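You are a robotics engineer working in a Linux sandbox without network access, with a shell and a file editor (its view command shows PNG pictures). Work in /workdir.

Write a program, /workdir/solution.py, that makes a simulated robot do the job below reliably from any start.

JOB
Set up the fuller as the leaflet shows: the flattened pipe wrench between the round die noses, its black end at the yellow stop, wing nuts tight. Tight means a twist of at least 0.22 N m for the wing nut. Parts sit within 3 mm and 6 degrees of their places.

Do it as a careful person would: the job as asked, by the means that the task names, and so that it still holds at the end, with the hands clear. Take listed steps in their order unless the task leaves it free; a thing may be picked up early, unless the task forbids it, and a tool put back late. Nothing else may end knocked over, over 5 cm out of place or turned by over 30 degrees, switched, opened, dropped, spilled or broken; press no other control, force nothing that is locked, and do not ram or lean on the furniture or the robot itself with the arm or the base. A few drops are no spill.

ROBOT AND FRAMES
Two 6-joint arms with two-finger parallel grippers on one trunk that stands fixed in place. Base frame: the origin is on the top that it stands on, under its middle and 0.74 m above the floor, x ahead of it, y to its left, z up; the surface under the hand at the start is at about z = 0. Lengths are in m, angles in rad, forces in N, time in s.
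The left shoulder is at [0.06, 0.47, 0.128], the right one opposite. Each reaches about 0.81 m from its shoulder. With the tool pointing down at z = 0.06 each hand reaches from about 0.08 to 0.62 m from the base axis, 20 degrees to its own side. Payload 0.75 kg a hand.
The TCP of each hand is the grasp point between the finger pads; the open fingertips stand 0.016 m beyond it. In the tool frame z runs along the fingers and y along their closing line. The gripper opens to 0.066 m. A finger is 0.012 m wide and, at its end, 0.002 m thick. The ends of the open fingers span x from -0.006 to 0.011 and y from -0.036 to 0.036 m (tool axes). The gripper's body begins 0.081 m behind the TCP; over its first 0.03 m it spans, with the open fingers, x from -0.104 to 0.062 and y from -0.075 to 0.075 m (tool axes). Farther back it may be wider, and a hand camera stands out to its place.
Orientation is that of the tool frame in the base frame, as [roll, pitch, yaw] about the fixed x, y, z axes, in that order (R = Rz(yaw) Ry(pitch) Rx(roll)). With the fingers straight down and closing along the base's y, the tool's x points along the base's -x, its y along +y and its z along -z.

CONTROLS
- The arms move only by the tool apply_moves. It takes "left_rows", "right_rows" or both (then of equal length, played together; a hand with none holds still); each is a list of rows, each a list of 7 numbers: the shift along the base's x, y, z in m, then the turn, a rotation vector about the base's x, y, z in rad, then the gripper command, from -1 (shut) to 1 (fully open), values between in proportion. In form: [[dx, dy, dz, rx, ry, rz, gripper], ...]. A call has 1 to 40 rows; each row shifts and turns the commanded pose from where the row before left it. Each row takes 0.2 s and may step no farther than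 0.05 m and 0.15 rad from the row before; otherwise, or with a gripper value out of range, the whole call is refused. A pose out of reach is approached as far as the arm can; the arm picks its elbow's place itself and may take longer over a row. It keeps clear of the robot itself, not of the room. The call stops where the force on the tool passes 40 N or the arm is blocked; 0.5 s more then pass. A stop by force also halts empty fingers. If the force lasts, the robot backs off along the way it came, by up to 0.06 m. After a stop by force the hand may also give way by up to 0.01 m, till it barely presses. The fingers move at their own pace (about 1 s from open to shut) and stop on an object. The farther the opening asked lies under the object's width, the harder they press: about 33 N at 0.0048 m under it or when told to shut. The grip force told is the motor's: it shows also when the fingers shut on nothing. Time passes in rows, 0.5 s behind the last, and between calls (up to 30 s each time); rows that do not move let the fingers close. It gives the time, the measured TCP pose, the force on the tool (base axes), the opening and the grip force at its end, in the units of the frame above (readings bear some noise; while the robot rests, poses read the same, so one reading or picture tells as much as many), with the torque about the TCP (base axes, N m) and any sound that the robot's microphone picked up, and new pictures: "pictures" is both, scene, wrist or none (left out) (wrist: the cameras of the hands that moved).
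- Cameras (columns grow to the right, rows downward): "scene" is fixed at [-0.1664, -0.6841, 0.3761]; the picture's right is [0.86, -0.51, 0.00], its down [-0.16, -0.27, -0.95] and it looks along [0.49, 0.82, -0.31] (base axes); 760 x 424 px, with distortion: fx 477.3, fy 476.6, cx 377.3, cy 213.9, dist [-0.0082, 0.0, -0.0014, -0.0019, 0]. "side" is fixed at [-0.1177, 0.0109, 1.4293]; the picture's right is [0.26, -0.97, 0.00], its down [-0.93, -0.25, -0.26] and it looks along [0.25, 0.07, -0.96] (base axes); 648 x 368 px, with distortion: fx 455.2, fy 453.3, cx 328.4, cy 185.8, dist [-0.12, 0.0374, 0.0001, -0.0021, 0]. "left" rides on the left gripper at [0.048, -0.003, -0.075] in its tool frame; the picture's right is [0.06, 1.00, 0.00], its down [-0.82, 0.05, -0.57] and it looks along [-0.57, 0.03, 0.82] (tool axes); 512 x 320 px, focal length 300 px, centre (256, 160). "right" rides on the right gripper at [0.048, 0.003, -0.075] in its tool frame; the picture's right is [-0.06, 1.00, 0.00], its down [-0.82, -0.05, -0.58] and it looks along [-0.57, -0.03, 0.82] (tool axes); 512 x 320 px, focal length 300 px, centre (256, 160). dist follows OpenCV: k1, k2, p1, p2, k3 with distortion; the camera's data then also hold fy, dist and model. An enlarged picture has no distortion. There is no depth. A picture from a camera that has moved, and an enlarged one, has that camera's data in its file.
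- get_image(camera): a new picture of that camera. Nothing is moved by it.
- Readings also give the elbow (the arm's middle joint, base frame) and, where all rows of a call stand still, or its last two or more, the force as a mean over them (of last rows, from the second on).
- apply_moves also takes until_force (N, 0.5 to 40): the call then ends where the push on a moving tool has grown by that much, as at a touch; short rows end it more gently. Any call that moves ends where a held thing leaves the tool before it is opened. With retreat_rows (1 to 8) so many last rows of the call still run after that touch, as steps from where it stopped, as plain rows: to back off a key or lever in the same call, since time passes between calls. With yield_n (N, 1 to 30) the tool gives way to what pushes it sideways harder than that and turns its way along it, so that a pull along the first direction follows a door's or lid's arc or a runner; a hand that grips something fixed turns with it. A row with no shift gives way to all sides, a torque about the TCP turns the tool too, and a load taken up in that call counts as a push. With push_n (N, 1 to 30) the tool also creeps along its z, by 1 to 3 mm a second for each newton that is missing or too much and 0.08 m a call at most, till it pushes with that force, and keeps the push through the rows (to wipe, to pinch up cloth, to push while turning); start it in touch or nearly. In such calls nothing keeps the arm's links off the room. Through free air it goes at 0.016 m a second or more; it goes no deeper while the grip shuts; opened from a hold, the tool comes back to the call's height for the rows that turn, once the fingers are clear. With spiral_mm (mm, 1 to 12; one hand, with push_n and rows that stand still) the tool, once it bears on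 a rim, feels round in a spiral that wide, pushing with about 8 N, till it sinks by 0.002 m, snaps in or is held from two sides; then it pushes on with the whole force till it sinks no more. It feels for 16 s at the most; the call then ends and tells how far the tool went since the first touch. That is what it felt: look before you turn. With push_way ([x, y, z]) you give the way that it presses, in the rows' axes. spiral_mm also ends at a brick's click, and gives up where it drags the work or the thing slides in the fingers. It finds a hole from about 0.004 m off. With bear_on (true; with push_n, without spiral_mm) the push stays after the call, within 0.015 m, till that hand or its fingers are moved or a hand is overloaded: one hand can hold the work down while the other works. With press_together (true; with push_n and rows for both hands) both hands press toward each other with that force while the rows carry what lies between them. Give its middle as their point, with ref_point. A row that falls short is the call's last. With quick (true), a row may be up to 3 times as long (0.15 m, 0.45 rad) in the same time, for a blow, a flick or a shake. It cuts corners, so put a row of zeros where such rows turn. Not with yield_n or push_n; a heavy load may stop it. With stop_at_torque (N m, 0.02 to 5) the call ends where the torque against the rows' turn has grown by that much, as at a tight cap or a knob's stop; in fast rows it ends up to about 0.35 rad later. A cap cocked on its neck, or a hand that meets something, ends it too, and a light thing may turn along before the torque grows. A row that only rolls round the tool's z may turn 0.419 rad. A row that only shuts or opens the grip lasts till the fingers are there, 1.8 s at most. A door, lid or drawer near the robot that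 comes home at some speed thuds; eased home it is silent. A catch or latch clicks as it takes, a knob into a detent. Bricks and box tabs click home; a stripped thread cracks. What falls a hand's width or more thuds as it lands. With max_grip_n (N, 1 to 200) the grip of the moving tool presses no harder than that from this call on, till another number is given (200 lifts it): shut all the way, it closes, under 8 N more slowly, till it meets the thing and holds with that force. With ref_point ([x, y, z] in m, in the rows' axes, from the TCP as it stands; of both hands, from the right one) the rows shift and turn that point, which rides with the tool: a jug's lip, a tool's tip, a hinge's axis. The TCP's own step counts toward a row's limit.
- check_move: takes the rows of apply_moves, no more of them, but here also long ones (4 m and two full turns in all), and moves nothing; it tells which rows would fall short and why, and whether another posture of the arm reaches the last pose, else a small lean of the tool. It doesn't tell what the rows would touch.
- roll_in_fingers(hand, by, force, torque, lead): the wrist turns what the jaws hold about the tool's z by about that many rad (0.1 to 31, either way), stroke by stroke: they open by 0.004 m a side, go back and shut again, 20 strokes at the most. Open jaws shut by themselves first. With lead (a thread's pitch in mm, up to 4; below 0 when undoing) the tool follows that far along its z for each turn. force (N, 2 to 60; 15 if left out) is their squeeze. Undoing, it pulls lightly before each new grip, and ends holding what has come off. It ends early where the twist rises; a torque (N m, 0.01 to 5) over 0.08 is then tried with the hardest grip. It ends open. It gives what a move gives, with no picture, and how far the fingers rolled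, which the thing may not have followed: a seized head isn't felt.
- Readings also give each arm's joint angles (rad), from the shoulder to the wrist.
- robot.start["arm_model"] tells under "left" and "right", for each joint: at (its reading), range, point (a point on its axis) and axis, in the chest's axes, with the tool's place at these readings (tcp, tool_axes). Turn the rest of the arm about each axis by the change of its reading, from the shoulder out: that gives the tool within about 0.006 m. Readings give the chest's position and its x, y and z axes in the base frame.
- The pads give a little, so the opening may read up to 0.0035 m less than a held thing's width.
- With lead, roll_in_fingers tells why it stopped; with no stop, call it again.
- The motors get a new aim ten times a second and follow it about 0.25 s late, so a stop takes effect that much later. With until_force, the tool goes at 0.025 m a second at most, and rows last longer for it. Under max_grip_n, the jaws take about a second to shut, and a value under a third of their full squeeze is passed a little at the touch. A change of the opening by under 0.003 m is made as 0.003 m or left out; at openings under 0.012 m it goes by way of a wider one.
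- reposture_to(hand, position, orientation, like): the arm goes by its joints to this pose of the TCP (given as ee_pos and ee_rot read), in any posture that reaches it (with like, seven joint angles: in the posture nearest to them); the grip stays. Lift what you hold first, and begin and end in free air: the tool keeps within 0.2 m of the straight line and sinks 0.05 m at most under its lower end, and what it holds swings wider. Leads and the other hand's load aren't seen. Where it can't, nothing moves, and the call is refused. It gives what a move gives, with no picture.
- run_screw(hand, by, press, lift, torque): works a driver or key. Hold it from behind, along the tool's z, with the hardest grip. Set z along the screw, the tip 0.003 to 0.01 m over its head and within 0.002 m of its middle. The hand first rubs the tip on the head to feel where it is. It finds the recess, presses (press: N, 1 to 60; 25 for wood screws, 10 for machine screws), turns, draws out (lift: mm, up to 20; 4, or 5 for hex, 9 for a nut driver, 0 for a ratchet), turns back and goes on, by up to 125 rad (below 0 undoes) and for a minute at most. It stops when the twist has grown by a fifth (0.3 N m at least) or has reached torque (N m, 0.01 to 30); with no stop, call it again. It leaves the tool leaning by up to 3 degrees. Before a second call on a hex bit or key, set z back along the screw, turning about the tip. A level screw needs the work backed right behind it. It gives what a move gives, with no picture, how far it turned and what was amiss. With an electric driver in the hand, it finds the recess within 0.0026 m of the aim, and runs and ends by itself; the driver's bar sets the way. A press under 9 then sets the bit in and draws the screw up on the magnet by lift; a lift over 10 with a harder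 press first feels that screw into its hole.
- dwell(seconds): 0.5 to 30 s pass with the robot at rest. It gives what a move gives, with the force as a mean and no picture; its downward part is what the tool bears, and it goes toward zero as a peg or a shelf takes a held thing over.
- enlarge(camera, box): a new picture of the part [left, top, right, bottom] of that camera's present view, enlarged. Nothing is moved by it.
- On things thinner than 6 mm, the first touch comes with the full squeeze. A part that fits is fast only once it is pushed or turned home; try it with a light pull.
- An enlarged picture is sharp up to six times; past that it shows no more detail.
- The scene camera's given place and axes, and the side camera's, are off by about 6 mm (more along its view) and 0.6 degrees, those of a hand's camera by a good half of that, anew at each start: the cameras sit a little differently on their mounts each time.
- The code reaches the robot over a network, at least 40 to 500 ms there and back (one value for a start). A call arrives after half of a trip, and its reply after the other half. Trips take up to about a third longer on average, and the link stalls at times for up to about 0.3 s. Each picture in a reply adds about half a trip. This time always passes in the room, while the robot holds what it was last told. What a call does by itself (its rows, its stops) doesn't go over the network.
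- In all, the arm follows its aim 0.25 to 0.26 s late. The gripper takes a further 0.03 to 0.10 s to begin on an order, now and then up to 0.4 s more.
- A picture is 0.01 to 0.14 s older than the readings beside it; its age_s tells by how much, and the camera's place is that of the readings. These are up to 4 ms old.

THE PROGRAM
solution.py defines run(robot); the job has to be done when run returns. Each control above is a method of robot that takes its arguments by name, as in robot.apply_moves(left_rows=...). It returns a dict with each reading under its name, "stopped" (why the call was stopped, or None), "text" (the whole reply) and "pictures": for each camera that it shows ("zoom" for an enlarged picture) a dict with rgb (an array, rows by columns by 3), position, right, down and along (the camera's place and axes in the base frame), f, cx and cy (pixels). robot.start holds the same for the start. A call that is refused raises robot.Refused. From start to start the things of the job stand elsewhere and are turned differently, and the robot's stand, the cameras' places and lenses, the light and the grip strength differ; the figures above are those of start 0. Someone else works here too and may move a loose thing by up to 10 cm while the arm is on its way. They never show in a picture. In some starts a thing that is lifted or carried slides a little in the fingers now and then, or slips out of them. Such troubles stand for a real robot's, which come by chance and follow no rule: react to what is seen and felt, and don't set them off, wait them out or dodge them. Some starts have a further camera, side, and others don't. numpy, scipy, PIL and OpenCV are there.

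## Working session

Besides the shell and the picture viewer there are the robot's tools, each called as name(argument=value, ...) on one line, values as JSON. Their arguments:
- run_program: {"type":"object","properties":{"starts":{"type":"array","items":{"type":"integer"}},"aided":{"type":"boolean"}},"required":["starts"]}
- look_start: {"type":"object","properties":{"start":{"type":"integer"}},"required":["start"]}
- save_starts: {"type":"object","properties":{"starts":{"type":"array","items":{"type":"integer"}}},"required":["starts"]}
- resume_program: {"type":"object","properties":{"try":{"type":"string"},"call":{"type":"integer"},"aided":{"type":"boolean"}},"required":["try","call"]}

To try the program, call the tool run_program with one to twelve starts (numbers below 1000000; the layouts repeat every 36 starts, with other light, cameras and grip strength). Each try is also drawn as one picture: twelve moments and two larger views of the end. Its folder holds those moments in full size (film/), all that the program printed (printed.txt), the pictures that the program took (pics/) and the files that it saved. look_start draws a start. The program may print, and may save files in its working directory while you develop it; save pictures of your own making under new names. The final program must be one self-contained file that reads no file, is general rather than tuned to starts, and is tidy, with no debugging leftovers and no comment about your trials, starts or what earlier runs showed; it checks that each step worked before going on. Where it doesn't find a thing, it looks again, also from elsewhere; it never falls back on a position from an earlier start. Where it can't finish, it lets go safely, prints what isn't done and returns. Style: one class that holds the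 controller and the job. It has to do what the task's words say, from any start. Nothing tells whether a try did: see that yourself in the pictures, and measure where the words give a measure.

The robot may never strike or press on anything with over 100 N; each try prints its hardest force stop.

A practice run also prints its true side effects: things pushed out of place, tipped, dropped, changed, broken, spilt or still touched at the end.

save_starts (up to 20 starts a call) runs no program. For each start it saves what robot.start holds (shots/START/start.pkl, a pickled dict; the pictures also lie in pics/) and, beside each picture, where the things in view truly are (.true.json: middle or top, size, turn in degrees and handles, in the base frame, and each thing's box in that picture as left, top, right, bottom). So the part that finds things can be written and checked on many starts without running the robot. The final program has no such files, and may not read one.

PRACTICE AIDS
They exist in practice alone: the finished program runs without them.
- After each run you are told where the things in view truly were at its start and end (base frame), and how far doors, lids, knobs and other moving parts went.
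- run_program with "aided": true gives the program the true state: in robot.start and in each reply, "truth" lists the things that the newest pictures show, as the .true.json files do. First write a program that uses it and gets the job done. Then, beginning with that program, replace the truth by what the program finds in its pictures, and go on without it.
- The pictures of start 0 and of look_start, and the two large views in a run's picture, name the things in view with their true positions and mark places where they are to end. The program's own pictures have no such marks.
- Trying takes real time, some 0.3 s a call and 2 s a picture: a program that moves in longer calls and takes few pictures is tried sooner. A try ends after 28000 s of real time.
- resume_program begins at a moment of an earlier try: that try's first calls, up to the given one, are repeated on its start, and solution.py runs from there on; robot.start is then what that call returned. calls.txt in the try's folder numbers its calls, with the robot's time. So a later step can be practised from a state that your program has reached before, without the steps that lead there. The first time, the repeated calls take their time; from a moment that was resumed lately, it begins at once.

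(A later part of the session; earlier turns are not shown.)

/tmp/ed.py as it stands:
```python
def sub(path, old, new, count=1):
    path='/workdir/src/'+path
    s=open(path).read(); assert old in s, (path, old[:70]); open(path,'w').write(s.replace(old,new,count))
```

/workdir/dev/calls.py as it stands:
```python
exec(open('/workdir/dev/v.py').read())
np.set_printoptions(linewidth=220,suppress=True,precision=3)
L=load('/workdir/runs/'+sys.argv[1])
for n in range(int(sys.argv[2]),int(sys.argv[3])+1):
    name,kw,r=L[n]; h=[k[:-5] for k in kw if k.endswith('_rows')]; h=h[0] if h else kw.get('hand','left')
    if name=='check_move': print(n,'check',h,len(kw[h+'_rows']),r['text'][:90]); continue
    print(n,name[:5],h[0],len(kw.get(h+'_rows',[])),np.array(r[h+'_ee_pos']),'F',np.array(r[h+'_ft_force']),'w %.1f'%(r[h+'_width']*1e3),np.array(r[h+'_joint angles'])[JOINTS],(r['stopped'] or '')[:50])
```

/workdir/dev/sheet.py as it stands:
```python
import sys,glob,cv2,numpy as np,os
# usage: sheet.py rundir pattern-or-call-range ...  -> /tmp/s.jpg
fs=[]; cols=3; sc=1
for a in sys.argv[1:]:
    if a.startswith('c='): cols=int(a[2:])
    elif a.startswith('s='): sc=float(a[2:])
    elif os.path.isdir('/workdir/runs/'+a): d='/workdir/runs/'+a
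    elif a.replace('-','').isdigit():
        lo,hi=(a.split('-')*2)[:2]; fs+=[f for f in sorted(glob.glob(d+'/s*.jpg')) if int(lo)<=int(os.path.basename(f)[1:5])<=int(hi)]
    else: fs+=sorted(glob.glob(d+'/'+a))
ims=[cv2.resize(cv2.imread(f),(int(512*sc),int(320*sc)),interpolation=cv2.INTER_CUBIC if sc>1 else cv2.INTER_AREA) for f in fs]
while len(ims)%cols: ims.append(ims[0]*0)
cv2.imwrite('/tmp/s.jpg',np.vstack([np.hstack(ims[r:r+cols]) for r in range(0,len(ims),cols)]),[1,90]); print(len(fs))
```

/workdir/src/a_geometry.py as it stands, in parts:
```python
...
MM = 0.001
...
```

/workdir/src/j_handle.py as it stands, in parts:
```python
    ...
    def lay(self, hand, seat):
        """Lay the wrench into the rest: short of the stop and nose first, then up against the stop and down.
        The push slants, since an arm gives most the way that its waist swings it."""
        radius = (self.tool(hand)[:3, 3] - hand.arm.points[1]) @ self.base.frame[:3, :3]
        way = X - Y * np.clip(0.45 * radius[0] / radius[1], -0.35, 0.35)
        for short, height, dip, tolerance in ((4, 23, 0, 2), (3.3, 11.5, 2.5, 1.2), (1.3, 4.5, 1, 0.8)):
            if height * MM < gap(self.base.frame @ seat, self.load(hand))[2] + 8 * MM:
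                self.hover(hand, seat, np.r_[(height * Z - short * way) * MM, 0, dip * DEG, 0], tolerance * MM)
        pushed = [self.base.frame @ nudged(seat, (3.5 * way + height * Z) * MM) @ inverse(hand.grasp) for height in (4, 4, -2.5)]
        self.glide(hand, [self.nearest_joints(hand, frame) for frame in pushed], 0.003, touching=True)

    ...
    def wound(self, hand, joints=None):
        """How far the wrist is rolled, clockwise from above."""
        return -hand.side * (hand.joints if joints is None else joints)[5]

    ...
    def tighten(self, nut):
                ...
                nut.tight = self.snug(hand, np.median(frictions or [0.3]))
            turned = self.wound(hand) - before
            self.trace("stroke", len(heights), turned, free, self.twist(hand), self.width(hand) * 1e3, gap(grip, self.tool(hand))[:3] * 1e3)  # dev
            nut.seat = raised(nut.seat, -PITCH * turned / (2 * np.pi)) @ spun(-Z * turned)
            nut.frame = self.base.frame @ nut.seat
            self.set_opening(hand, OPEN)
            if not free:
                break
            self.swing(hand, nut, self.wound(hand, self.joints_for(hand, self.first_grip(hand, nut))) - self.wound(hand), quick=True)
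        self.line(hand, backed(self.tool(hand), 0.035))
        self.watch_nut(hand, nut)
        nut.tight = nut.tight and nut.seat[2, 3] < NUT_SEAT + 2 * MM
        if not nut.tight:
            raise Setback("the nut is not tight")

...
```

run_program(starts=[74,84,85,90,102,63,109,114,117,121])

```text
start 74: the program ran to its end; ended at 1300 s after 759 calls; force stops 0; side effects: none; picture: runs/030_start74/film.png
truly, at the start (base frame, m): short round-nosed die middle [0.3, -0.35, 0.021], turned -90.0 degrees; stock rest middle [0.193, -0.18, 0.023], turned 11.0 degrees; flattened pipe wrench middle [0.353, 0.311, 0.008], turned -87.0 degrees; die guide middle [0.213, 0.191, 0.013], turned -177.0 degrees; long round-nosed die middle [0.37, -0.43, 0.036], turned -90.0 degrees; spacer sleeve middle [0.126, -0.333, 0.027], turned 56.0 degrees; spacer sleeve middle [0.217, -0.116, 0.027], turned -89.0 degrees; wing nut middle [0.266, -0.262, 0.012], turned -56.0 degrees; wing nut middle [0.195, -0.459, 0.012], turned -108.0 degrees; long flat die middle [0.37, -0.35, 0.036], turned -90.0 degrees; short flat die middle [0.3, -0.43, 0.021], turned -90.0 degrees; work gloves middle [0.661, 0.417, 0.013], turned -90.0 degrees
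truly, at the end (base frame, m): short round-nosed die middle [0.33, -0.07, 0.029], turned -90.0 degrees; stock rest middle [0.23, -0.07, 0.035], turned -89.0 degrees; flattened pipe wrench middle [0.267, -0.08, 0.054], turned -90.0 degrees; die guide middle [0.33, -0.07, 0.079], turned -90.0 degrees; long round-nosed die middle [0.33, -0.07, 0.085], turned -90.0 degrees; spacer sleeve middle [0.33, 0.006, 0.039], turned 160.0 degrees; spacer sleeve middle [0.33, -0.146, 0.039], turned -93.0 degrees; wing nut middle [0.33, -0.145, 0.09], turned 149.0 degrees; wing nut middle [0.33, 0.005, 0.09], turned -45.0 degrees; short flat die middle [0.3, -0.43, 0.021], turned -90.0 degrees; long flat die middle [0.37, -0.35, 0.036], turned -90.0 degrees

start 84: the program ran to its end; ended at 1052 s after 628 calls; force stops 0; side effects: none; picture: runs/030_start84/film.png
truly, at the start (base frame, m): short round-nosed die middle [0.3, -0.35, 0.021], turned -90.0 degrees; stock rest middle [0.438, 0.165, 0.023], turned -100.0 degrees; flattened pipe wrench middle [0.094, 0.158, 0.008], turned 119.0 degrees; die guide middle [0.453, -0.055, 0.013], turned 87.0 degrees; long round-nosed die middle [0.37, -0.43, 0.036], turned -90.0 degrees; spacer sleeve middle [0.064, -0.121, 0.027], turned -28.0 degrees; spacer sleeve middle [0.257, -0.206, 0.027], turned -75.0 degrees; wing nut middle [0.082, -0.261, 0.012], turned -99.0 degrees; wing nut middle [0.168, -0.361, 0.012], turned -52.0 degrees; short flat die middle [0.3, -0.43, 0.021], turned -90.0 degrees; long flat die middle [0.37, -0.35, 0.036], turned -90.0 degrees; work gloves middle [0.661, 0.417, 0.013], turned -90.0 degrees; chain middle [0.66, -0.595, 0.025], turned -90.0 degrees
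truly, at the end (base frame, m): short round-nosed die middle [0.33, -0.07, 0.029], turned -90.0 degrees; stock rest middle [0.23, -0.07, 0.035], turned -90.0 degrees; flattened pipe wrench middle [0.267, -0.08, 0.054], turned -90.0 degrees; die guide middle [0.33, -0.069, 0.079], turned 90.0 degrees; long round-nosed die middle [0.33, -0.069, 0.085], turned -90.0 degrees; spacer sleeve middle [0.33, 0.006, 0.039], turned -42.0 degrees; spacer sleeve middle [0.33, -0.145, 0.039], turned -73.0 degrees; wing nut middle [0.33, -0.145, 0.09], turned 152.0 degrees; wing nut middle [0.33, 0.005, 0.09], turned 147.0 degrees; short flat die middle [0.3, -0.43, 0.021], turned -90.0 degrees; long flat die middle [0.37, -0.35, 0.036], turned -90.0 degrees

start 85: the program ran to its end; ended at 919 s after 642 calls; force stops 0; side effects: none; picture: runs/030_start85/film.png
truly, at the start (base frame, m): short round-nosed die middle [0.3, -0.3, 0.021], turned -90.0 degrees; stock rest middle [0.253, -0.099, 0.023], turned -70.0 degrees; flattened pipe wrench middle [0.265, 0.318, 0.008], turned -108.0 degrees; die guide middle [0.138, 0.051, 0.013], turned -79.0 degrees; long round-nosed die middle [0.37, -0.38, 0.036], turned -90.0 degrees; spacer sleeve middle [0.137, -0.352, 0.027], turned 7.0 degrees; spacer sleeve middle [0.39, -0.209, 0.027], turned -133.0 degrees; wing nut middle [0.098, -0.24, 0.012], turned -97.0 degrees; wing nut middle [0.227, -0.372, 0.012], turned -74.0 degrees; short flat die middle [0.3, -0.38, 0.021], turned -90.0 degrees; long flat die middle [0.37, -0.3, 0.036], turned -90.0 degrees; chain middle [0.66, -0.545, 0.025], turned -90.0 degrees
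truly, at the end (base frame, m): short round-nosed die middle [0.33, -0.02, 0.029], turned -90.0 degrees; stock rest middle [0.23, -0.02, 0.035], turned -90.0 degrees; flattened pipe wrench middle [0.267, -0.031, 0.054], turned -90.0 degrees; die guide middle [0.331, -0.02, 0.079], turned 90.0 degrees; long round-nosed die middle [0.331, -0.02, 0.085], turned -90.0 degrees; spacer sleeve middle [0.33, 0.054, 0.039], turned 150.0 degrees; spacer sleeve middle [0.33, -0.095, 0.039], turned -165.0 degrees; wing nut middle [0.33, 0.055, 0.09], turned 146.0 degrees; wing nut middle [0.33, -0.095, 0.09], turned 144.0 degrees; short flat die middle [0.3, -0.38, 0.021], turned -90.0 degrees; long flat die middle [0.37, -0.3, 0.036], turned -90.0 degrees

start 90: the program ran to its end; ended at 1103 s after 763 calls; force stops 0; side effects: none; picture: runs/030_start90/film.png
truly, at the start (base frame, m): short round-nosed die middle [0.25, -0.3, 0.021], turned -90.0 degrees; stock rest middle [0.008, 0.119, 0.023], turned 9.0 degrees; flattened pipe wrench middle [0.153, 0.316, 0.008], turned -93.0 degrees; die guide middle [0.214, 0.113, 0.013], turned -120.0 degrees; long round-nosed die middle [0.32, -0.38, 0.036], turned -90.0 degrees; spacer sleeve middle [0.323, 0.162, 0.027], turned -126.0 degrees; spacer sleeve middle [-0.008, -0.321, 0.027], turned 16.0 degrees; wing nut middle [0.117, -0.25, 0.012], turned -36.0 degrees; wing nut middle [0.144, -0.316, 0.012], turned -115.0 degrees; long flat die middle [0.32, -0.3, 0.036], turned -90.0 degrees; short flat die middle [0.25, -0.38, 0.021], turned -90.0 degrees; work gloves middle [0.611, 0.467, 0.013], turned -90.0 degrees
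truly, at the end (base frame, m): short round-nosed die middle [0.28, -0.02, 0.029], turned -90.0 degrees; stock rest middle [0.18, -0.02, 0.035], turned -90.0 degrees; flattened pipe wrench middle [0.216, -0.031, 0.054], turned -90.0 degrees; die guide middle [0.28, -0.02, 0.079], turned -90.0 degrees; long round-nosed die middle [0.281, -0.02, 0.085], turned -90.0 degrees; spacer sleeve middle [0.28, 0.055, 0.039], turned -141.0 degrees; spacer sleeve middle [0.28, -0.095, 0.039], turned -74.0 degrees; wing nut middle [0.28, -0.095, 0.09], turned -45.0 degrees; wing nut middle [0.28, 0.055, 0.09], turned -30.0 degrees; short flat die middle [0.25, -0.38, 0.021], turned -90.0 degrees; long flat die middle [0.32, -0.3, 0.036], turned -90.0 degrees; chain middle [0.61, -0.545, 0.025], turned -90.0 degrees; work gloves middle [0.611, 0.467, 0.013], turned -90.0 degrees

start 102: the program ran to its end; ended at 1155 s after 556 calls; force stops 0; side effects: none; picture: runs/030_start102/film.png
truly, at the start (base frame, m): short round-nosed die middle [0.25, -0.2, 0.021], turned -90.0 degrees; stock rest middle [0.238, -0.085, 0.023], turned -131.0 degrees; flattened pipe wrench middle [0.41, 0.347, 0.008], turned -11.0 degrees; die guide middle [-0.037, 0.259, 0.013], turned -10.0 degrees; long round-nosed die middle [0.32, -0.28, 0.036], turned -90.0 degrees; spacer sleeve middle [0.431, 0.108, 0.027], turned 71.0 degrees; spacer sleeve middle [0.407, 0.162, 0.027], turned 151.0 degrees; wing nut middle [0.155, -0.217, 0.012], turned 3.0 degrees; wing nut middle [0.054, -0.156, 0.012], turned -108.0 degrees; long flat die middle [0.32, -0.2, 0.036], turned -90.0 degrees; short flat die middle [0.25, -0.28, 0.021], turned -90.0 degrees; leaflet middle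 [0.577, 0.111, 0.133], turned -88.0 degrees
truly, at the end (base frame, m): short round-nosed die middle [0.28, 0.08, 0.029], turned 90.0 degrees; stock rest middle [0.18, 0.08, 0.035], turned 90.0 degrees; flattened pipe wrench middle [0.217, 0.069, 0.054], turned -90.0 degrees; die guide middle [0.28, 0.08, 0.079], turned 90.0 degrees; long round-nosed die middle [0.28, 0.08, 0.085], turned 90.0 degrees; spacer sleeve middle [0.28, 0.154, 0.039], turned -153.0 degrees; spacer sleeve middle [0.28, 0.005, 0.039], turned -178.0 degrees; wing nut middle [0.28, 0.005, 0.09], turned -31.0 degrees; wing nut middle [0.28, 0.155, 0.09], turned 145.0 degrees; short flat die middle [0.25, -0.28, 0.021], turned -90.0 degrees; long flat die middle [0.32, -0.2, 0.036], turned -90.0 degrees; chain middle [0.61, -0.445, 0.025], turned -90.0 degrees; work gloves middle [0.611, 0.567, 0.013], turned -90.0 degrees

start 63: the program ran to its end; ended at 955 s after 559 calls; force stops 0; side effects: none; picture: runs/030_start63/film.png
truly, at the start (base frame, m): short round-nosed die middle [0.25, -0.3, 0.021], turned -90.0 degrees; stock rest middle [0.199, 0.155, 0.023], turned 167.0 degrees; flattened pipe wrench middle [0.105, 0.328, 0.008], turned 101.0 degrees; die guide middle [0.325, 0.152, 0.013], turned 129.0 degrees; long round-nosed die middle [0.32, -0.38, 0.036], turned -90.0 degrees; spacer sleeve middle [0.127, -0.219, 0.027], turned 89.0 degrees; spacer sleeve middle [0.181, 0.037, 0.027], turned -65.0 degrees; wing nut middle [0.067, -0.239, 0.012], turned -53.0 degrees; wing nut middle [0.083, -0.336, 0.012], turned -95.0 degrees; short flat die middle [0.25, -0.38, 0.021], turned -90.0 degrees; long flat die middle [0.32, -0.3, 0.036], turned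 -90.0 degrees; work gloves middle [0.611, 0.467, 0.013], turned -90.0 degrees
truly, at the end (base frame, m): short round-nosed die middle [0.28, -0.02, 0.029], turned -90.0 degrees; stock rest middle [0.18, -0.02, 0.035], turned -90.0 degrees; flattened pipe wrench middle [0.217, -0.031, 0.054], turned -90.0 degrees; die guide middle [0.28, -0.02, 0.079], turned 90.0 degrees; long round-nosed die middle [0.28, -0.021, 0.085], turned -90.0 degrees; spacer sleeve middle [0.28, -0.096, 0.039], turned 134.0 degrees; spacer sleeve middle [0.281, 0.055, 0.039], turned -48.0 degrees; wing nut middle [0.28, -0.095, 0.09], turned 135.0 degrees; wing nut middle [0.28, 0.055, 0.09], turned -31.0 degrees; short flat die middle [0.25, -0.38, 0.021], turned -90.0 degrees; long flat die middle [0.32, -0.3, 0.036], turned -90.0 degrees; work gloves middle [0.611, 0.467, 0.013], turned -90.0 degrees; chain middle [0.61, -0.545, 0.025], turned -90.0 degrees

start 109: the program ran to its end; ended at 1244 s after 822 calls; force stops 0; side effects: none; picture: runs/030_start109/film.png
truly, at the start (base frame, m): short round-nosed die middle [0.25, -0.3, 0.021], turned -90.0 degrees; stock rest middle [0.31, 0.4, 0.023], turned -91.0 degrees; flattened pipe wrench middle [0.118, 0.29, 0.008], turned -95.0 degrees; die guide middle [0.175, 0.132, 0.013], turned -175.0 degrees; long round-nosed die middle [0.32, -0.38, 0.036], turned -90.0 degrees; spacer sleeve middle [0.253, -0.181, 0.027], turned 165.0 degrees; spacer sleeve middle [0.231, -0.505, 0.027], turned -21.0 degrees; wing nut middle [0.138, -0.198, 0.012], turned -124.0 degrees; wing nut middle [0.083, -0.289, 0.012], turned -104.0 degrees; long flat die middle [0.32, -0.3, 0.036], turned -90.0 degrees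; short flat die middle [0.25, -0.38, 0.021], turned -90.0 degrees; work gloves middle [0.611, 0.467, 0.013], turned -90.0 degrees; leaflet middle [0.486, -0.085, 0.133], turned -88.0 degrees; chain middle [0.61, -0.545, 0.025], turned -90.0 degrees
truly, at the end (base frame, m): short round-nosed die middle [0.28, -0.02, 0.029], turned -90.0 degrees; stock rest middle [0.18, -0.02, 0.035], turned -90.0 degrees; flattened pipe wrench middle [0.216, -0.032, 0.054], turned -90.0 degrees; die guide middle [0.28, -0.02, 0.079], turned -90.0 degrees; long round-nosed die middle [0.28, -0.02, 0.085], turned -90.0 degrees; spacer sleeve middle [0.28, -0.095, 0.039], turned -110.0 degrees; spacer sleeve middle [0.28, 0.055, 0.039], turned 168.0 degrees; wing nut middle [0.28, -0.095, 0.09], turned 149.0 degrees; wing nut middle [0.28, 0.055, 0.09], turned 149.0 degrees; short flat die middle [0.25, -0.38, 0.021], turned -90.0 degrees; long flat die middle [0.32, -0.3, 0.036], turned -90.0 degrees; work gloves middle [0.611, 0.467, 0.013], turned -90.0 degrees; chain middle [0.61, -0.545, 0.025], turned -90.0 degrees

start 114: the program ran to its end; ended at 880 s after 603 calls; force stops 0; side effects: none; picture: runs/030_start114/film.png
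truly, at the start (base frame, m): short round-nosed die middle [0.3, -0.3, 0.021], turned -90.0 degrees; stock rest middle [0.178, 0.074, 0.023], turned 49.0 degrees; flattened pipe wrench middle [0.42, 0.32, 0.008], turned -115.0 degrees; die guide middle [0.177, 0.205, 0.013], turned -16.0 degrees; long round-nosed die middle [0.37, -0.38, 0.036], turned -90.0 degrees; spacer sleeve middle [0.53, -0.36, 0.027], turned -50.0 degrees; spacer sleeve middle [0.112, 0.044, 0.027], turned -9.0 degrees; wing nut middle [0.241, -0.203, 0.012], turned -99.0 degrees; wing nut middle [0.205, -0.304, 0.012], turned 122.0 degrees; long flat die middle [0.37, -0.3, 0.036], turned -90.0 degrees; short flat die middle [0.3, -0.38, 0.021], turned -90.0 degrees; leaflet middle [0.64, -0.048, 0.133], turned -97.0 degrees
truly, at the end (base frame, m): short round-nosed die middle [0.33, -0.02, 0.029], turned -90.0 degrees; stock rest middle [0.23, -0.02, 0.035], turned 90.0 degrees; flattened pipe wrench middle [0.267, -0.028, 0.054], turned -90.0 degrees; die guide middle [0.33, -0.02, 0.079], turned 90.0 degrees; long round-nosed die middle [0.33, -0.02, 0.085], turned -90.0 degrees; spacer sleeve middle [0.33, -0.096, 0.039], turned 22.0 degrees; spacer sleeve middle [0.331, 0.055, 0.039], turned -142.0 degrees; wing nut middle [0.33, -0.095, 0.09], turned 149.0 degrees; wing nut middle [0.33, 0.055, 0.09], turned 146.0 degrees; short flat die middle [0.3, -0.38, 0.021], turned -90.0 degrees; long flat die middle [0.37, -0.3, 0.036], turned -90.0 degrees

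start 117: the program ran to its end; ended at 946 s after 585 calls; force stops 0; side effects: none; picture: runs/030_start117/film.png
truly, at the start (base frame, m): short round-nosed die middle [0.3, -0.3, 0.021], turned -90.0 degrees; stock rest middle [0.42, 0.159, 0.023], turned 141.0 degrees; flattened pipe wrench middle [0.306, 0.355, 0.008], turned -165.0 degrees; die guide middle [0.148, 0.098, 0.013], turned -113.0 degrees; long round-nosed die middle [0.37, -0.38, 0.036], turned -90.0 degrees; spacer sleeve middle [0.214, -0.474, 0.027], turned 85.0 degrees; spacer sleeve middle [0.492, -0.343, 0.027], turned -75.0 degrees; wing nut middle [0.131, -0.159, 0.012], turned -106.0 degrees; wing nut middle [0.117, -0.293, 0.012], turned 118.0 degrees; long flat die middle [0.37, -0.3, 0.036], turned -90.0 degrees; short flat die middle [0.3, -0.38, 0.021], turned -90.0 degrees; work gloves middle [0.661, 0.467, 0.013], turned -90.0 degrees; chain middle [0.66, -0.545, 0.025], turned -90.0 degrees; leaflet middle [0.582, -0.091, 0.133], turned -94.0 degrees
truly, at the end (base frame, m): short round-nosed die middle [0.33, -0.02, 0.029], turned -90.0 degrees; stock rest middle [0.23, -0.02, 0.035], turned 90.0 degrees; flattened pipe wrench middle [0.267, -0.029, 0.054], turned -90.0 degrees; die guide middle [0.33, -0.02, 0.079], turned 90.0 degrees; long round-nosed die middle [0.329, -0.02, 0.085], turned -90.0 degrees; spacer sleeve middle [0.33, -0.095, 0.039], turned 130.0 degrees; spacer sleeve middle [0.331, 0.055, 0.039], turned -45.0 degrees; wing nut middle [0.33, 0.055, 0.09], turned 151.0 degrees; wing nut middle [0.33, -0.095, 0.09], turned -45.0 degrees; short flat die middle [0.3, -0.38, 0.021], turned -90.0 degrees; long flat die middle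 [0.37, -0.3, 0.036], turned -90.0 degrees

start 121: the program ran to its end; ended at 1067 s after 633 calls; force stops 0; side effects: none; picture: runs/030_start121/film.png
truly, at the start (base frame, m): short round-nosed die middle [0.3, -0.3, 0.021], turned -90.0 degrees; stock rest middle [0.253, -0.099, 0.023], turned -70.0 degrees; flattened pipe wrench middle [0.265, 0.318, 0.008], turned -108.0 degrees; die guide middle [0.138, 0.051, 0.013], turned -79.0 degrees; long round-nosed die middle [0.37, -0.38, 0.036], turned -90.0 degrees; spacer sleeve middle [0.137, -0.352, 0.027], turned 7.0 degrees; spacer sleeve middle [0.39, -0.209, 0.027], turned -133.0 degrees; wing nut middle [0.098, -0.24, 0.012], turned -97.0 degrees; wing nut middle [0.227, -0.372, 0.012], turned -74.0 degrees; short flat die middle [0.3, -0.38, 0.021], turned -90.0 degrees; long flat die middle [0.37, -0.3, 0.036], turned -90.0 degrees
truly, at the end (base frame, m): short round-nosed die middle [0.33, -0.02, 0.029], turned -90.0 degrees; stock rest middle [0.23, -0.02, 0.035], turned -90.0 degrees; flattened pipe wrench middle [0.267, -0.031, 0.054], turned -90.0 degrees; die guide middle [0.33, -0.02, 0.079], turned 90.0 degrees; long round-nosed die middle [0.329, -0.021, 0.085], turned -90.0 degrees; spacer sleeve middle [0.33, 0.055, 0.039], turned 148.0 degrees; spacer sleeve middle [0.33, -0.095, 0.039], turned -178.0 degrees; wing nut middle [0.33, 0.055, 0.09], turned 150.0 degrees; wing nut middle [0.33, -0.095, 0.09], turned 148.0 degrees; short flat die middle [0.3, -0.38, 0.021], turned -90.0 degrees; long flat die middle [0.37, -0.3, 0.036], turned -90.0 degrees
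```

```bash
cd /workdir; for s in 74 84 85 90 102 63 109 114 117 121; do echo "== $s"; grep -E "LEG wrench|SITS wrench|SETBACK" runs/030_start$s/trace.txt | cut -c1-150; done
```

```text
== 74
111 210s LEG wrench left 8.35 False 24.00 0.00
134 253s LEG wrench right 2.83 True 24.00 10.00
137 263s SETBACK it is not where it was
155 299s LEG wrench left 11.58 False 24.00 0.00
178 368s LEG wrench right 3.08 True 24.00 10.00
208 424s   SITS wrench 0.57 0.58 off 0.5 0.57 [ 0.3 -0.3 -0.1  0.5  0.4 -1.5]
319 573s   SITS wrench 0.42 0.45 off 1.0 0.42 [ 0.6  0.6 -0.1 -0.6 -1.  -5.3]
534 929s SETBACK the fingers did not close on it
722 1236s   SITS wrench 0.45 0.47 off 1.2 0.45 [  0.7  -0.4  -0.2  -0.1  -2.6 -16.4]
755 1293s   SITS wrench 0.46 0.49 off 1.3 0.46 [  0.6  -0.6  -0.2  -0.   -2.1 -19.1]
== 84
98 164s LEG wrench left 7.92 False 24.00 10.00
123 212s LEG wrench right 2.69 True 24.00 10.00
159 270s   SITS wrench 0.62 0.64 off 0.8 0.62 [ 0.  -0.6 -0.1  0.1 -1.3  3.3]
193 333s SETBACK it is not where it was
243 440s   SITS wrench 0.49 0.52 off 1.0 0.49 [ 0.7 -0.5 -0.1  0.8  0.4 -8.5]
590 993s   SITS wrench 0.47 0.51 off 1.6 0.47 [  0.6  -1.   -0.2   0.   -2.3 -17. ]
624 1046s   SITS wrench 0.47 0.50 off 1.4 0.47 [  0.4  -0.8  -0.2  -0.   -2.5 -16.6]
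== 85
107 156s LEG wrench left 1.42 True 24.00 10.00
140 198s   SITS wrench 0.56 0.58 off 1.9 0.56 [-0.2 -1.6 -0.   0.6 -1.7 -6.3]
251 330s   SITS wrench 0.45 0.48 off 1.3 0.45 [  0.6  -0.8  -0.1  -0.6  -0.4 -12.1]
470 594s SETBACK it is not where it was
606 864s   SITS wrench 0.44 0.49 off 1.4 0.44 [  0.5  -0.9  -0.2  -0.6  -0.9 -12.7]
638 913s   SITS wrench 0.45 0.50 off 2.1 0.45 [  0.6  -1.4  -0.1   0.1  -0.5 -18.7]
== 90
234 353s LEG wrench left 4.51 True 24.00 20.00
266 405s   SITS wrench 0.58 0.60 off 1.8 0.58 [-0.4 -1.7 -0.1  0.5 -0.3 -2.5]
357 520s   SITS wrench 0.40 0.44 off 1.5 0.40 [ 0.2 -1.3 -0.1  0.2 -0.7 -7.4]
718 1038s   SITS wrench 0.49 0.52 off 1.6 0.49 [ -0.4  -1.1  -0.1  -0.2  -2.3 -13.6]
759 1096s   SITS wrench 0.49 0.50 off 1.8 0.49 [ -0.5  -1.2  -0.1  -0.3  -1.5 -15.5]
== 102
97 189s LEG wrench left 1.81 True 24.00 10.00
129 253s   SITS wrench 0.52 0.57 off 1.2 0.52 [-0.  -1.  -0.1  0.5  0.9 -6.5]
196 378s   SITS wrench 0.46 0.48 off 1.6 0.46 [  0.1  -1.   -0.2   0.3  -2.6 -19.3]
353 718s SETBACK the hand met something
495 1028s   SITS wrench 0.49 0.50 off 2.0 0.49 [  0.1  -1.2  -0.2   0.9  -3.4 -23.1]
552 1147s   SITS wrench 0.46 0.48 off 1.7 0.46 [  0.4  -1.   -0.2   0.7  -3.2 -20.5]
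== 63
118 149s LEG wrench left 9.29 False 24.00 30.00
139 190s LEG wrench left 1.31 True 24.00 10.00
172 241s   SITS wrench 0.53 0.56 off 1.2 0.53 [ 0.1 -1.  -0.1  0.3  1.3 -3.9]
246 357s   SITS wrench 0.48 0.52 off 1.0 0.48 [  0.   -0.5  -0.1   0.4  -1.2 -14.2]
521 896s   SITS wrench 0.50 0.53 off 0.8 0.50 [  0.   -0.4  -0.1   0.2  -2.  -13. ]
555 948s   SITS wrench 0.50 0.52 off 0.6 0.50 [  0.   -0.2   0.    0.1   0.9 -11.4]
== 109
121 166s LEG wrench left 3.00 True 24.00 10.00
153 215s   SITS wrench 0.42 0.55 SLID off 2.7 0.55 [  0.   -2.   -1.1   2.2 -30.   -9.4]
158 227s   SITS wrench 0.46 0.51 off 2.1 0.46 [ -0.1  -1.7  -0.2   0.   -3.1 -12.6]
198 261s SETBACK the way was blocked
248 337s SETBACK the way was blocked
447 604s   SITS wrench 0.40 0.47 off 2.2 0.40 [  0.1  -1.8  -0.2  -0.3  -3.4 -13.9]
635 917s SETBACK it slipped out of the fingers
783 1182s   SITS wrench 0.39 0.45 off 2.1 0.39 [  0.   -1.7  -0.2  -0.7  -2.  -12.7]
818 1238s   SITS wrench 0.38 0.45 off 2.1 0.38 [ -0.   -1.6  -0.2  -1.   -3.8 -13. ]
== 114
93 142s LEG wrench left 1.77 True 24.00 10.00
125 183s   SITS wrench 0.53 0.58 off 1.3 0.53 [ 0.1  1.2 -0.1 -0.   0.6  1.7]
170 256s SETBACK it is not where it was
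227 358s   SITS wrench 0.48 0.49 off 1.5 0.48 [  0.3   0.7  -0.2  -0.2  -2.5 -21.9]
560 813s   SITS wrench 0.48 0.48 off 1.2 0.48 [  0.3   0.2  -0.2   0.3  -3.8 -27.2]
599 874s   SITS wrench 0.48 0.49 off 1.5 0.48 [  0.2   0.9  -0.2   0.1  -2.7 -17.5]
== 117
72 116s SETBACK it is not where it was
111 182s LEG wrench left 2.18 True 24.00 10.00
142 223s   SITS wrench 0.54 0.57 off 0.7 0.54 [-0.   0.6 -0.   0.1  0.5 -3.9]
240 356s   SITS wrench 0.40 0.43 off 1.4 0.40 [ 0.8  1.  -0.1  0.6 -0.6 -7.7]
420 644s SETBACK it is not where it was
548 899s   SITS wrench 0.45 0.47 off 1.1 0.45 [  0.6   0.2  -0.1   0.9  -0.8 -22.7]
581 939s   SITS wrench 0.44 0.49 off 1.0 0.44 [  0.7   0.   -0.1   0.7   0.1 -21.5]
== 121
114 202s LEG wrench left 1.32 True 24.00 10.00
146 253s   SITS wrench 0.53 0.55 off 1.7 0.53 [-0.  -1.6 -0.1  0.3  0.1  3.3]
253 407s   SITS wrench 0.40 0.44 off 1.0 0.40 [ 0.6 -0.7 -0.1 -0.1 -0.9 -2.4]
592 1004s   SITS wrench 0.40 0.44 off 1.9 0.40 [  0.5  -1.5  -0.2   0.2  -1.6 -11.3]
629 1060s   SITS wrench 0.44 0.47 off 1.9 0.44 [ 0.7 -1.5 -0.1  0.2 -0.9 -9.7]
```

```bash
cd /workdir; grep -n -B8 -A3 "way was blocked" runs/030_start109/trace.txt | cut -c1-260; echo; grep -n -B8 -A6 "hand met" runs/030_start102/trace.txt | cut -c1-260; cat runs/030_start109/printed.txt
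```

```text
76-183 227s LEG sleeve right 0.00 True 22.00 0.00
77-186 247s   sight sleeve p0.91 0.58 [-0.3  0.2 -0.3  0.2 -6.2 -8.9]
78-188 250s   sight sleeve p0.83 0.61 [-0.  -0.1  0.2  2.5  1.2 -7.3]
79-193 255s   sight sleeve p0.91 0.61 [ 0.2  0.2 -0.3 -2.5 -0.6 -1.4]
80-194 256s grip sleeve [ 0.8 -0.3  1.5 -2.2 -2.   0.3] 20.90 22.00
81-196 259s   held sleeve 0.48 0.69 SLID 0.69 [ 0.5  0.2  1.  -5.8  1.5  0. ]
82-196 259s   base True 0.58 [ 0.1 -0.1 -0.1 -0.5  0.1  3.3]
83-198 261s stopped stopped in row 5 (right hand): the held thing left the tool; the commanded pose is now the measured one
84:198 261s SETBACK the way was blocked
85-200 264s CHECKPOINT sleeve
86-209 273s examine [(0.65, [262, -187, 11], [-1.0, -0.0, 0.0], 0), (0.25, [251, -184, 23], [0.0, 0.1, 1.0], 21), (0.23, [252, -184, 2], [0.0, -0.0, 1.0], 1)]
87-209 273s CHECKPOINT sleeve
88-234 273s LEG sleeve right 3.24 True 22.00 10.00
89-237 323s   sight sleeve p0.81 0.46 [-0.2  4.1 -0.2  1.  -5.3  1.8]
90-239 325s   sight sleeve p0.90 0.58 [ 0.5 -0.1  1.5  3.  -4.7  5.2]
91-243 330s   sight sleeve p0.87 0.64 [-0.2  0.  -0.6 -0.7 -0.1  9.1]
92-244 331s grip sleeve [ 0.4 -0.1  0.8 -1.5  1.2 11.8] 21.10 22.00
93-246 333s   held sleeve 0.68 0.68 0.68 [ 0.2 -0.1  0.  -0.1  1.8 -0. ]
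94-246 333s   base False 0.00 [0. 0. 0. 0. 0. 0.]
95-248 337s stopped stopped in row 6 (right hand): the held thing left the tool; the commanded pose is now the measured one
96:248 337s SETBACK the way was blocked
97-250 340s CHECKPOINT sleeve
98-259 348s examine [(0.71, [239, -499, 14], [1.0, 0.0, -0.0], 1), (0.17, [228, -507, 1], [0.0, -0.1, 1.0], 0), (0.03, [141, -519, 52], [0.5, -0.0, -0.9], 0)]
99-259 348s CHECKPOINT sleeve

197-339 685s   nut 80.9 0.52 [-0.   0.1  0.4 -1.7  0.   4.3]
198-342 691s stroke 11 3.12 True 0.09 19.90 [-4.5 -0.2 -1.3]
199-345 697s   base True 0.58 [ 0.  -0.  -0.2  0.   0.1 -1.2]
200-345 697s   nut 80.2 0.52 [ -0.1   0.1   0.1  -2.2  -0.4 -10.7]
201-348 708s stroke 12 3.12 True 0.15 19.90 [-5.9 -0.8  0.5]
202-351 714s   base True 0.54 [-0.1 -0.  -0.2 -0.1  0.8 -0.4]
203-351 714s   nut 79.9 0.60 [ 0.1  0.1  0.5 -0.2  0.5 12.1]
204-353 718s stopped stopped in row 3 (left hand): the arm was blocked (hand on something outside); the commanded pose is now the measured one
205:353 718s SETBACK the hand met something
206-354 720s CHECKPOINT wing nut
207-357 723s   base True 0.64 [ 0.1 -0.  -0.2  0.1 -0.3 -1.1]
208-357 723s   nut 79.8 0.56 [ -0.    0.1  -0.1  -0.9  -0.5 -14.8]
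209-361 734s stopped stopped in row 14 (left hand): the torque grew by the amount asked; the commanded pose is now the measured one
210-361 734s snug -0.10 0.30 -0.04
211-362 735s snug 0.61 0.30 -0.05
```

```bash
cd /workdir; python3 dev/calls.py 030_start102 346 361 | cut -c1-330; grep -E "stroke|snug" runs/030_start102/trace.txt | head -40 | cut -c1-120
```

```text
346 apply l 1 [0.283 0.007 0.102] F [-1.2  3.8  1. ] w 66.1 [1.114 0.593 1.119 0.021 1.431 1.199] 
347 apply l 1 [0.283 0.007 0.101] F [-2.3  5.3  2.8] w 19.9 [1.114 0.595 1.119 0.021 1.431 1.199] 
348 apply l 33 [0.276 0.006 0.1  ] F [ 1.7 -4.8  1.6] w 19.9 [ 1.129  0.592  1.129  0.014  1.428 -1.925] 
349 apply l 1 [0.277 0.004 0.099] F [ 4.2 -8.6  0.5] w 66.1 [ 1.129  0.59   1.131  0.016  1.417 -1.927] 
350 apply l 11 [0.312 0.021 0.096] F [ 16.3 -11.1  -0.3] w 65.8 [1.059 0.588 1.148 0.002 1.391 1.171] 
351 apply l 1 [0.312 0.021 0.096] F [ 17.5 -10.4  -0.3] w 65.5 [1.059 0.586 1.15  0.    1.389 1.178] 
352 apply l 3 [0.313 0.022 0.096] F [ 14.4  13.4 -11.1] w 65.0 [ 1.059  0.59   1.143 -0.003  1.4    1.206] 
353 apply l 3 [0.314 0.022 0.095] F [ 1.2 -2.3  0.4] w 65.8 [ 1.058  0.607  1.115 -0.007  1.428  1.218] stopped in row 3 (left hand): the arm was blocked 
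354 apply l 4 [0.311 0.019 0.133] F [ 1.4  0.  -3.7] w 66.1 [ 1.065  0.602  0.997 -0.002  1.559  1.218] 
355 check left 5 every row is in reach
356 apply l 2 [0.281 0.005 0.136] F [  5.4 -12.8   1.2] w 66.1 [1.117 0.586 1.016 0.028 1.546 1.218] 
357 apply l 1 [0.281 0.006 0.137] F [  6.  -12.3   1.9] w 66.1 [1.117 0.585 1.016 0.028 1.546 1.218] 
358 apply l 4 [0.282 0.006 0.103] F [-0.9 -0.9  3.1] w 66.1 [1.115 0.581 1.133 0.026 1.415 1.199] 
359 apply l 1 [0.282 0.007 0.099] F [-2.2  5.   0. ] w 66.1 [1.115 0.59  1.134 0.026 1.412 1.199] 
360 apply l 1 [0.282 0.007 0.098] F [0.2 0.7 5. ] w 19.9 [1.114 0.59  1.136 0.026 1.414 1.203] 
361 apply l 33 [0.278 0.009 0.098] F [-0.3  1.4 -0.6] w 19.6 [ 1.122  0.595  1.127  0.014  1.438 -0.044] stopped in row 14 (left hand): the torque grew by 
277 544s stroke 1 3.13 True 0.13 19.90 [-5.6  0.  -4.7]
282 561s stroke 2 3.13 True 0.16 19.90 [-4.6  0.3 -1.6]
289 579s stroke 3 3.13 True 0.17 19.90 [-3.3  0.4 -4.7]
295 596s stroke 4 3.12 True 0.11 19.90 [-4.6 -0.  -1.4]
301 609s stroke 5 3.12 True 0.13 19.90 [-4.6  0.2 -0.6]
306 621s stroke 6 3.12 True 0.13 19.90 [-5.4 -0.3 -2. ]
312 633s stroke 7 3.13 True 0.11 19.90 [-3.8 -0.   0.4]
321 650s stroke 8 3.12 True 0.14 19.90 [-5.1 -0.7  1.7]
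329 664s stroke 9 3.13 True 0.13 19.90 [-3.6 -0.4 -1.5]
336 678s stroke 10 3.13 True 0.13 19.90 [-3.  -0.1  1.7]
342 691s stroke 11 3.12 True 0.09 19.90 [-4.5 -0.2 -1.3]
348 708s stroke 12 3.12 True 0.15 19.90 [-5.9 -0.8  0.5]
361 734s snug -0.10 0.30 -0.04
362 735s snug 0.61 0.30 -0.05
363 736s snug 0.81 0.30 -0.09
364 737s stroke 1 1.21 False -0.15 19.30 [-4.2  2.3 -0.8]
410 834s stroke 1 3.12 True 0.22 19.60 [-7.3  0.5 -1.9]
417 853s stroke 2 3.12 True 0.18 19.60 [-6.2 -1.  -1.4]
423 871s stroke 3 3.12 True 0.15 19.90 [-4.3 -1.5 -2.2]
431 891s stroke 4 3.12 True 0.23 19.60 [-4.6 -1.8 -3. ]
437 905s stroke 5 3.11 True 0.09 19.90 [-3.2 -2.3  0. ]
442 916s stroke 6 3.11 True 0.15 19.90 [-4.4 -3.3 -0.6]
449 931s stroke 7 3.12 True 0.16 19.90 [-2.2 -1.6  0.8]
456 944s stroke 8 3.12 True 0.07 19.90 [-2.8 -2.  -1.4]
462 957s stroke 9 3.11 True 0.08 19.90 [-3.7 -3.  -0.1]
467 968s stroke 10 3.12 True 0.06 19.90 [-3.4 -3.  -0.4]
472 980s stroke 11 3.12 True 0.12 19.90 [-2.6 -2.   0.5]
479 999s stroke 12 3.12 True 0.15 19.90 [-2.2 -1.7  0.3]
486 1016s snug -0.06 0.15 -0.49
487 1017s snug 0.59 0.15 -0.50
488 1018s snug 0.91 0.15 -0.53
489 1019s stroke 13 2.11 False -0.37 19.60 [-1.1 -3.1 -0. ]
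```

```bash
cd /workdir; ls runs/030_start102/ | grep -E "s03(45|51|57)"; python3 dev/sheet.py 030_start102 345-357 c=3 s=1
```

```text
s0345_base_True.jpg
s0345_nut_80.2.jpg
s0351_base_True.jpg
s0351_nut_79.9.jpg
s0357_base_True.jpg
s0357_nut_79.8.jpg
6
```

View /tmp/s.jpg

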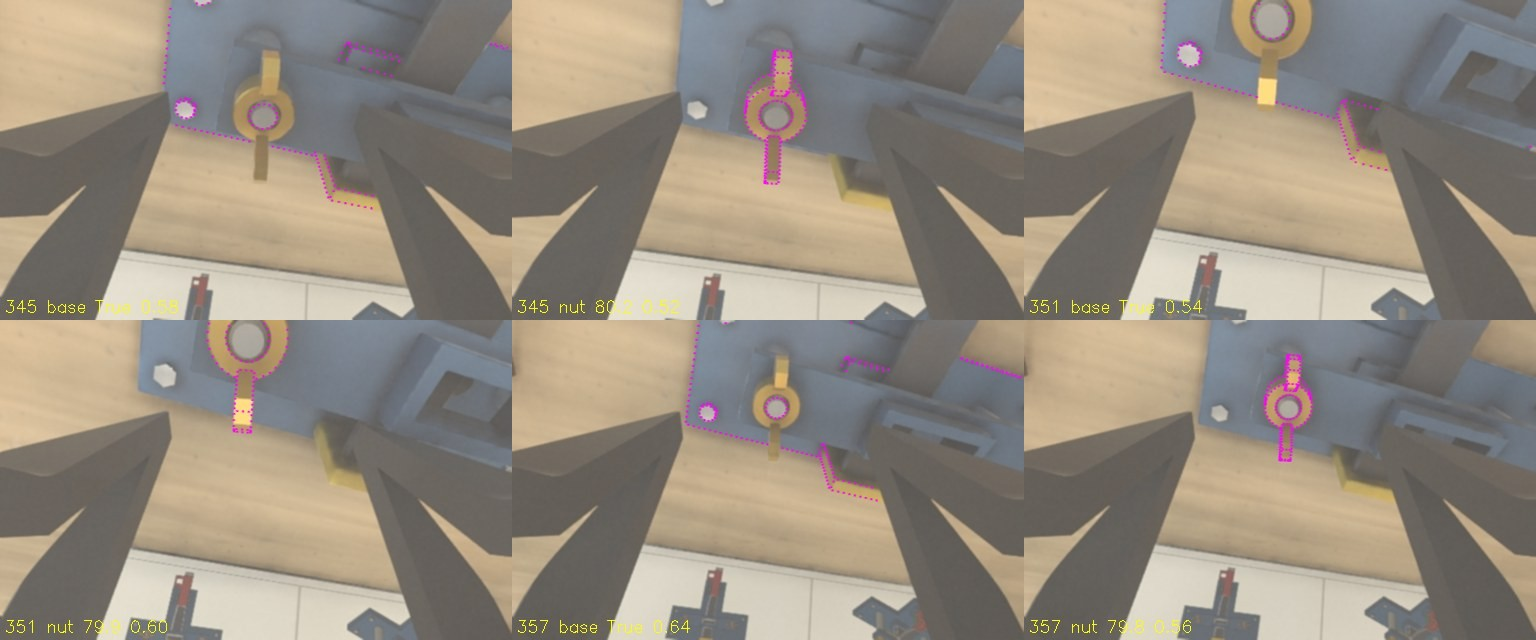

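```bash
cd /workdir; cp -r src /tmp/src_bak6; python3 - <<'E'
exec(open('/tmp/ed.py').read())
sub('j_handle.py', "- self.wound(hand), quick=True)", "- self.wound(hand), -5 * MM, quick=True)")
sub('j_handle.py', "0.45 * radius[0]", "0.6 * radius[0]")
E
cat dev/layouts.py; cat dev/x_cand.py; cat /tmp/cand.py; ls shots | head -50 | tr '\n' ' '
```

```text
exec(open('/workdir/dev/v.py').read())
import json
NM={'guide':'guide','stock rest':'rest','wrench':'wrench','sleeve':'sleeve','wing nut':'nut','short die':'short','long die':'long'}
def truth_of(s):
    T={}
    for f in glob.glob(f'/workdir/shots/{s}/pics/*.true.json'):
        d=json.load(open(f)); d=d if isinstance(d,list) else d.get('things',d.get('truth'))
        for t in d: T[(t['name'],round(t['centre'][0],2),round(t['centre'][1],2))]=t
    return truth_frames({'truth':list(T.values())})
def layout(s,F=None):
    st=pickle.load(open(f'/workdir/shots/{s}/start.pkl','rb')); F=Fitter(Record(start=st)); TR=truth_of(s); used=set()
    for p in F.parts:
        for i,(n,T) in enumerate(TR):
            if n==NM[p.name] and i not in used: p.frame=T; used.add(i); break
    D=dict(TR)
    if 'short' not in D and 'long' in D: D['short']=pose(D['long'][:3,3]+[-.07,.08,0]); D['rack']=pose(D['long'][:3,3]*[1,1,0]+[-.035,.04,0])
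    if 'rack' not in D: return None
    F.rack.frame=D['rack']; F.base.frame=pose(D['short'][:3,3]*[1,1,0]+[.031,.28,0]); F.leaflet.frame=D.get('leaflet')
    for p in F.parts:
        if p.name in RACK_SLOTS: p.frame=F.rack.frame@RACK_SLOTS[p.name]; p.floor=0.004
    F.trace=F.snap=lambda *a:None
    return F
if __name__=='__main__':
  for s in range(36):
    F=layout(s)
    if F is None: print(s,'no rack'); continue
    out=[]
    for p in F.parts:
        if p.frame is None: out.append(p.name+' unseen'); continue
        c=carry(p.frame,[0.025*(p.name=='wrench'),0,0]); side=np.sign(c[1]); d=c[:2]-(.06,.47*side); r=length(d); w=np.degrees(np.arctan2(-side*d[1],d[0]))
        yaw=np.degrees(np.arctan2(p.frame[1,0],p.frame[0,0])-np.arctan2(d[1],d[0]))
        if r<0.215 or w>74: out.append('%s r%.0f w%.0f%s'%(p.name,r*1e3,w,' rel%.0f'%((yaw+180)%360-180) if p.name in('wrench','guide') else ''))
    print(s,'B',(F.base.frame[:2,3]*1e3).round().astype(int).tolist(),'; '.join(out))
def EXPERIMENT(F):
    F.trace=lambda *a:None; out={}
    for s,(name,C) in pickle.load(open('/workdir/dev/cand.pkl','rb')).items():
        h=F.hands[name=='right']
        out[s]=[(c,F.allowed(h,[F.lifted(h,h.joints,0.2,0.55),F.lifted(h,F.joints_for(h,c[6]),0.2,0.55),F.joints_for(h,c[6])]),F.robot.log[-1][2]['text'][:200],F.joints_for(h,c[6])) for c in C]
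    pickle.dump(out,open('cand_out.pkl','wb'))
__name__='x'; exec(open('/workdir/dev/layouts.py').read())
out={}
for s,pick in ((3,'sleeve'),(18,'sleeve'),(25,'sleeve'),(8,'wrench')):
    F=layout(s); P=[p for p in F.parts if p.name==pick]; part=min(P,key=lambda p:min(length(p.frame[:2,3]-h.arm.points[1,:2]) for h in F.hands))
    hand=min(F.hands,key=lambda h:length(part.frame[:2,3]-h.arm.points[1,:2])); ob=F.obstacles(part); kind=part.kind; C=[]
    grasps=kind.grasps+(grasps_of(kind.model,[((0,0,47),Y,22,0,0)],BOTH[:1]) if pick=='sleeve' else [])
    for lean,aside in [(0,0)]+[(g*l,g*a) for l,a in SLANTS for g in BOTH]:
        for gi,grasp in enumerate(grasps):
            grip=grasp.frame@pose(PAD)@spun(X*lean*DEG)@pose(Y*aside*((OPEN-grasp.width)/2-4.5*MM)-PAD)
            for alike in kind.alike[:24]:
                tool=raised(part.frame@alike@grip,abs(np.sin(lean*DEG))*grasp.width/2); tilt=np.degrees(np.arccos(-tool[2,2]))
                if tilt>82: continue
                st=F.strain(hand,tool)
                if st<np.inf:
                    room=clearance(tool,OPEN if aside else grasp.width+.018,ob,shut=grasp.width)
                    if room>2.5*MM: C.append((st,lean,aside,round(tilt),round(carry(grasp.frame,PAD)[2]*1e3),room,tool,length(backed(tool,.05)[:3,3]-hand.arm.points[1]*(1,1,.27))))
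    C.sort(key=lambda c:c[0]); print(s,hand.name,part.frame[:3,3].round(3),len(C)); out[s]=(hand.name,C[:260:1] if s==3 else C[:200:2])
pickle.dump(out,open('/workdir/dev/cand.pkl','wb'))
0 1 10 11 12 13 14 15 16 17 18 19 2 20 21 22 23 24 25 26 27 28 29 3 30 31 32 33 34 35 4 5 6 7 8 9 
```

look_start(start=80)

```text
t: 0.0
left_ee_pos: [0.3247, 0.1412, 0.2483]
left_ee_rot: [3.124, -0.014, 3.136]
left_ft_force: [-0.4, 0.8, -0.1]
left_moment: [-0.02, 0.03, 0.0]
left_width: 0.0659
left_grip_force: 0.1
left_joint angles: [0.894, 0.241, 0.0, 1.185, 0.0, 1.737, 0.888]
left_elbow: [0.1409, 0.369, 0.4049]
right_ee_pos: [0.3344, -0.109, 0.2481]
right_ee_rot: [-3.126, -0.014, -3.135]
right_ft_force: [-0.5, -0.8, 0.0]
right_moment: [-0.02, 0.0, 0.03]
right_width: 0.0659
right_grip_force: 0.0
right_joint angles: [0.92, 0.372, 0.0, 0.991, 0.002, 1.799, 0.913]
right_elbow: [0.1589, -0.339, 0.3859]
chest position: [-0.0001, 0.0002, 0.1281]
chest axes: [[1.0, -0.0002, 0.0], [0.0002, 1.0, 0.0], [0.0, 0.0, 1.0]]
pictures: runs/031_start80/pics/000_scene.png, runs/031_start80/pics/000_right.png, runs/031_start80/pics/000_left.png, runs/031_start80/pics/000_side.png
```

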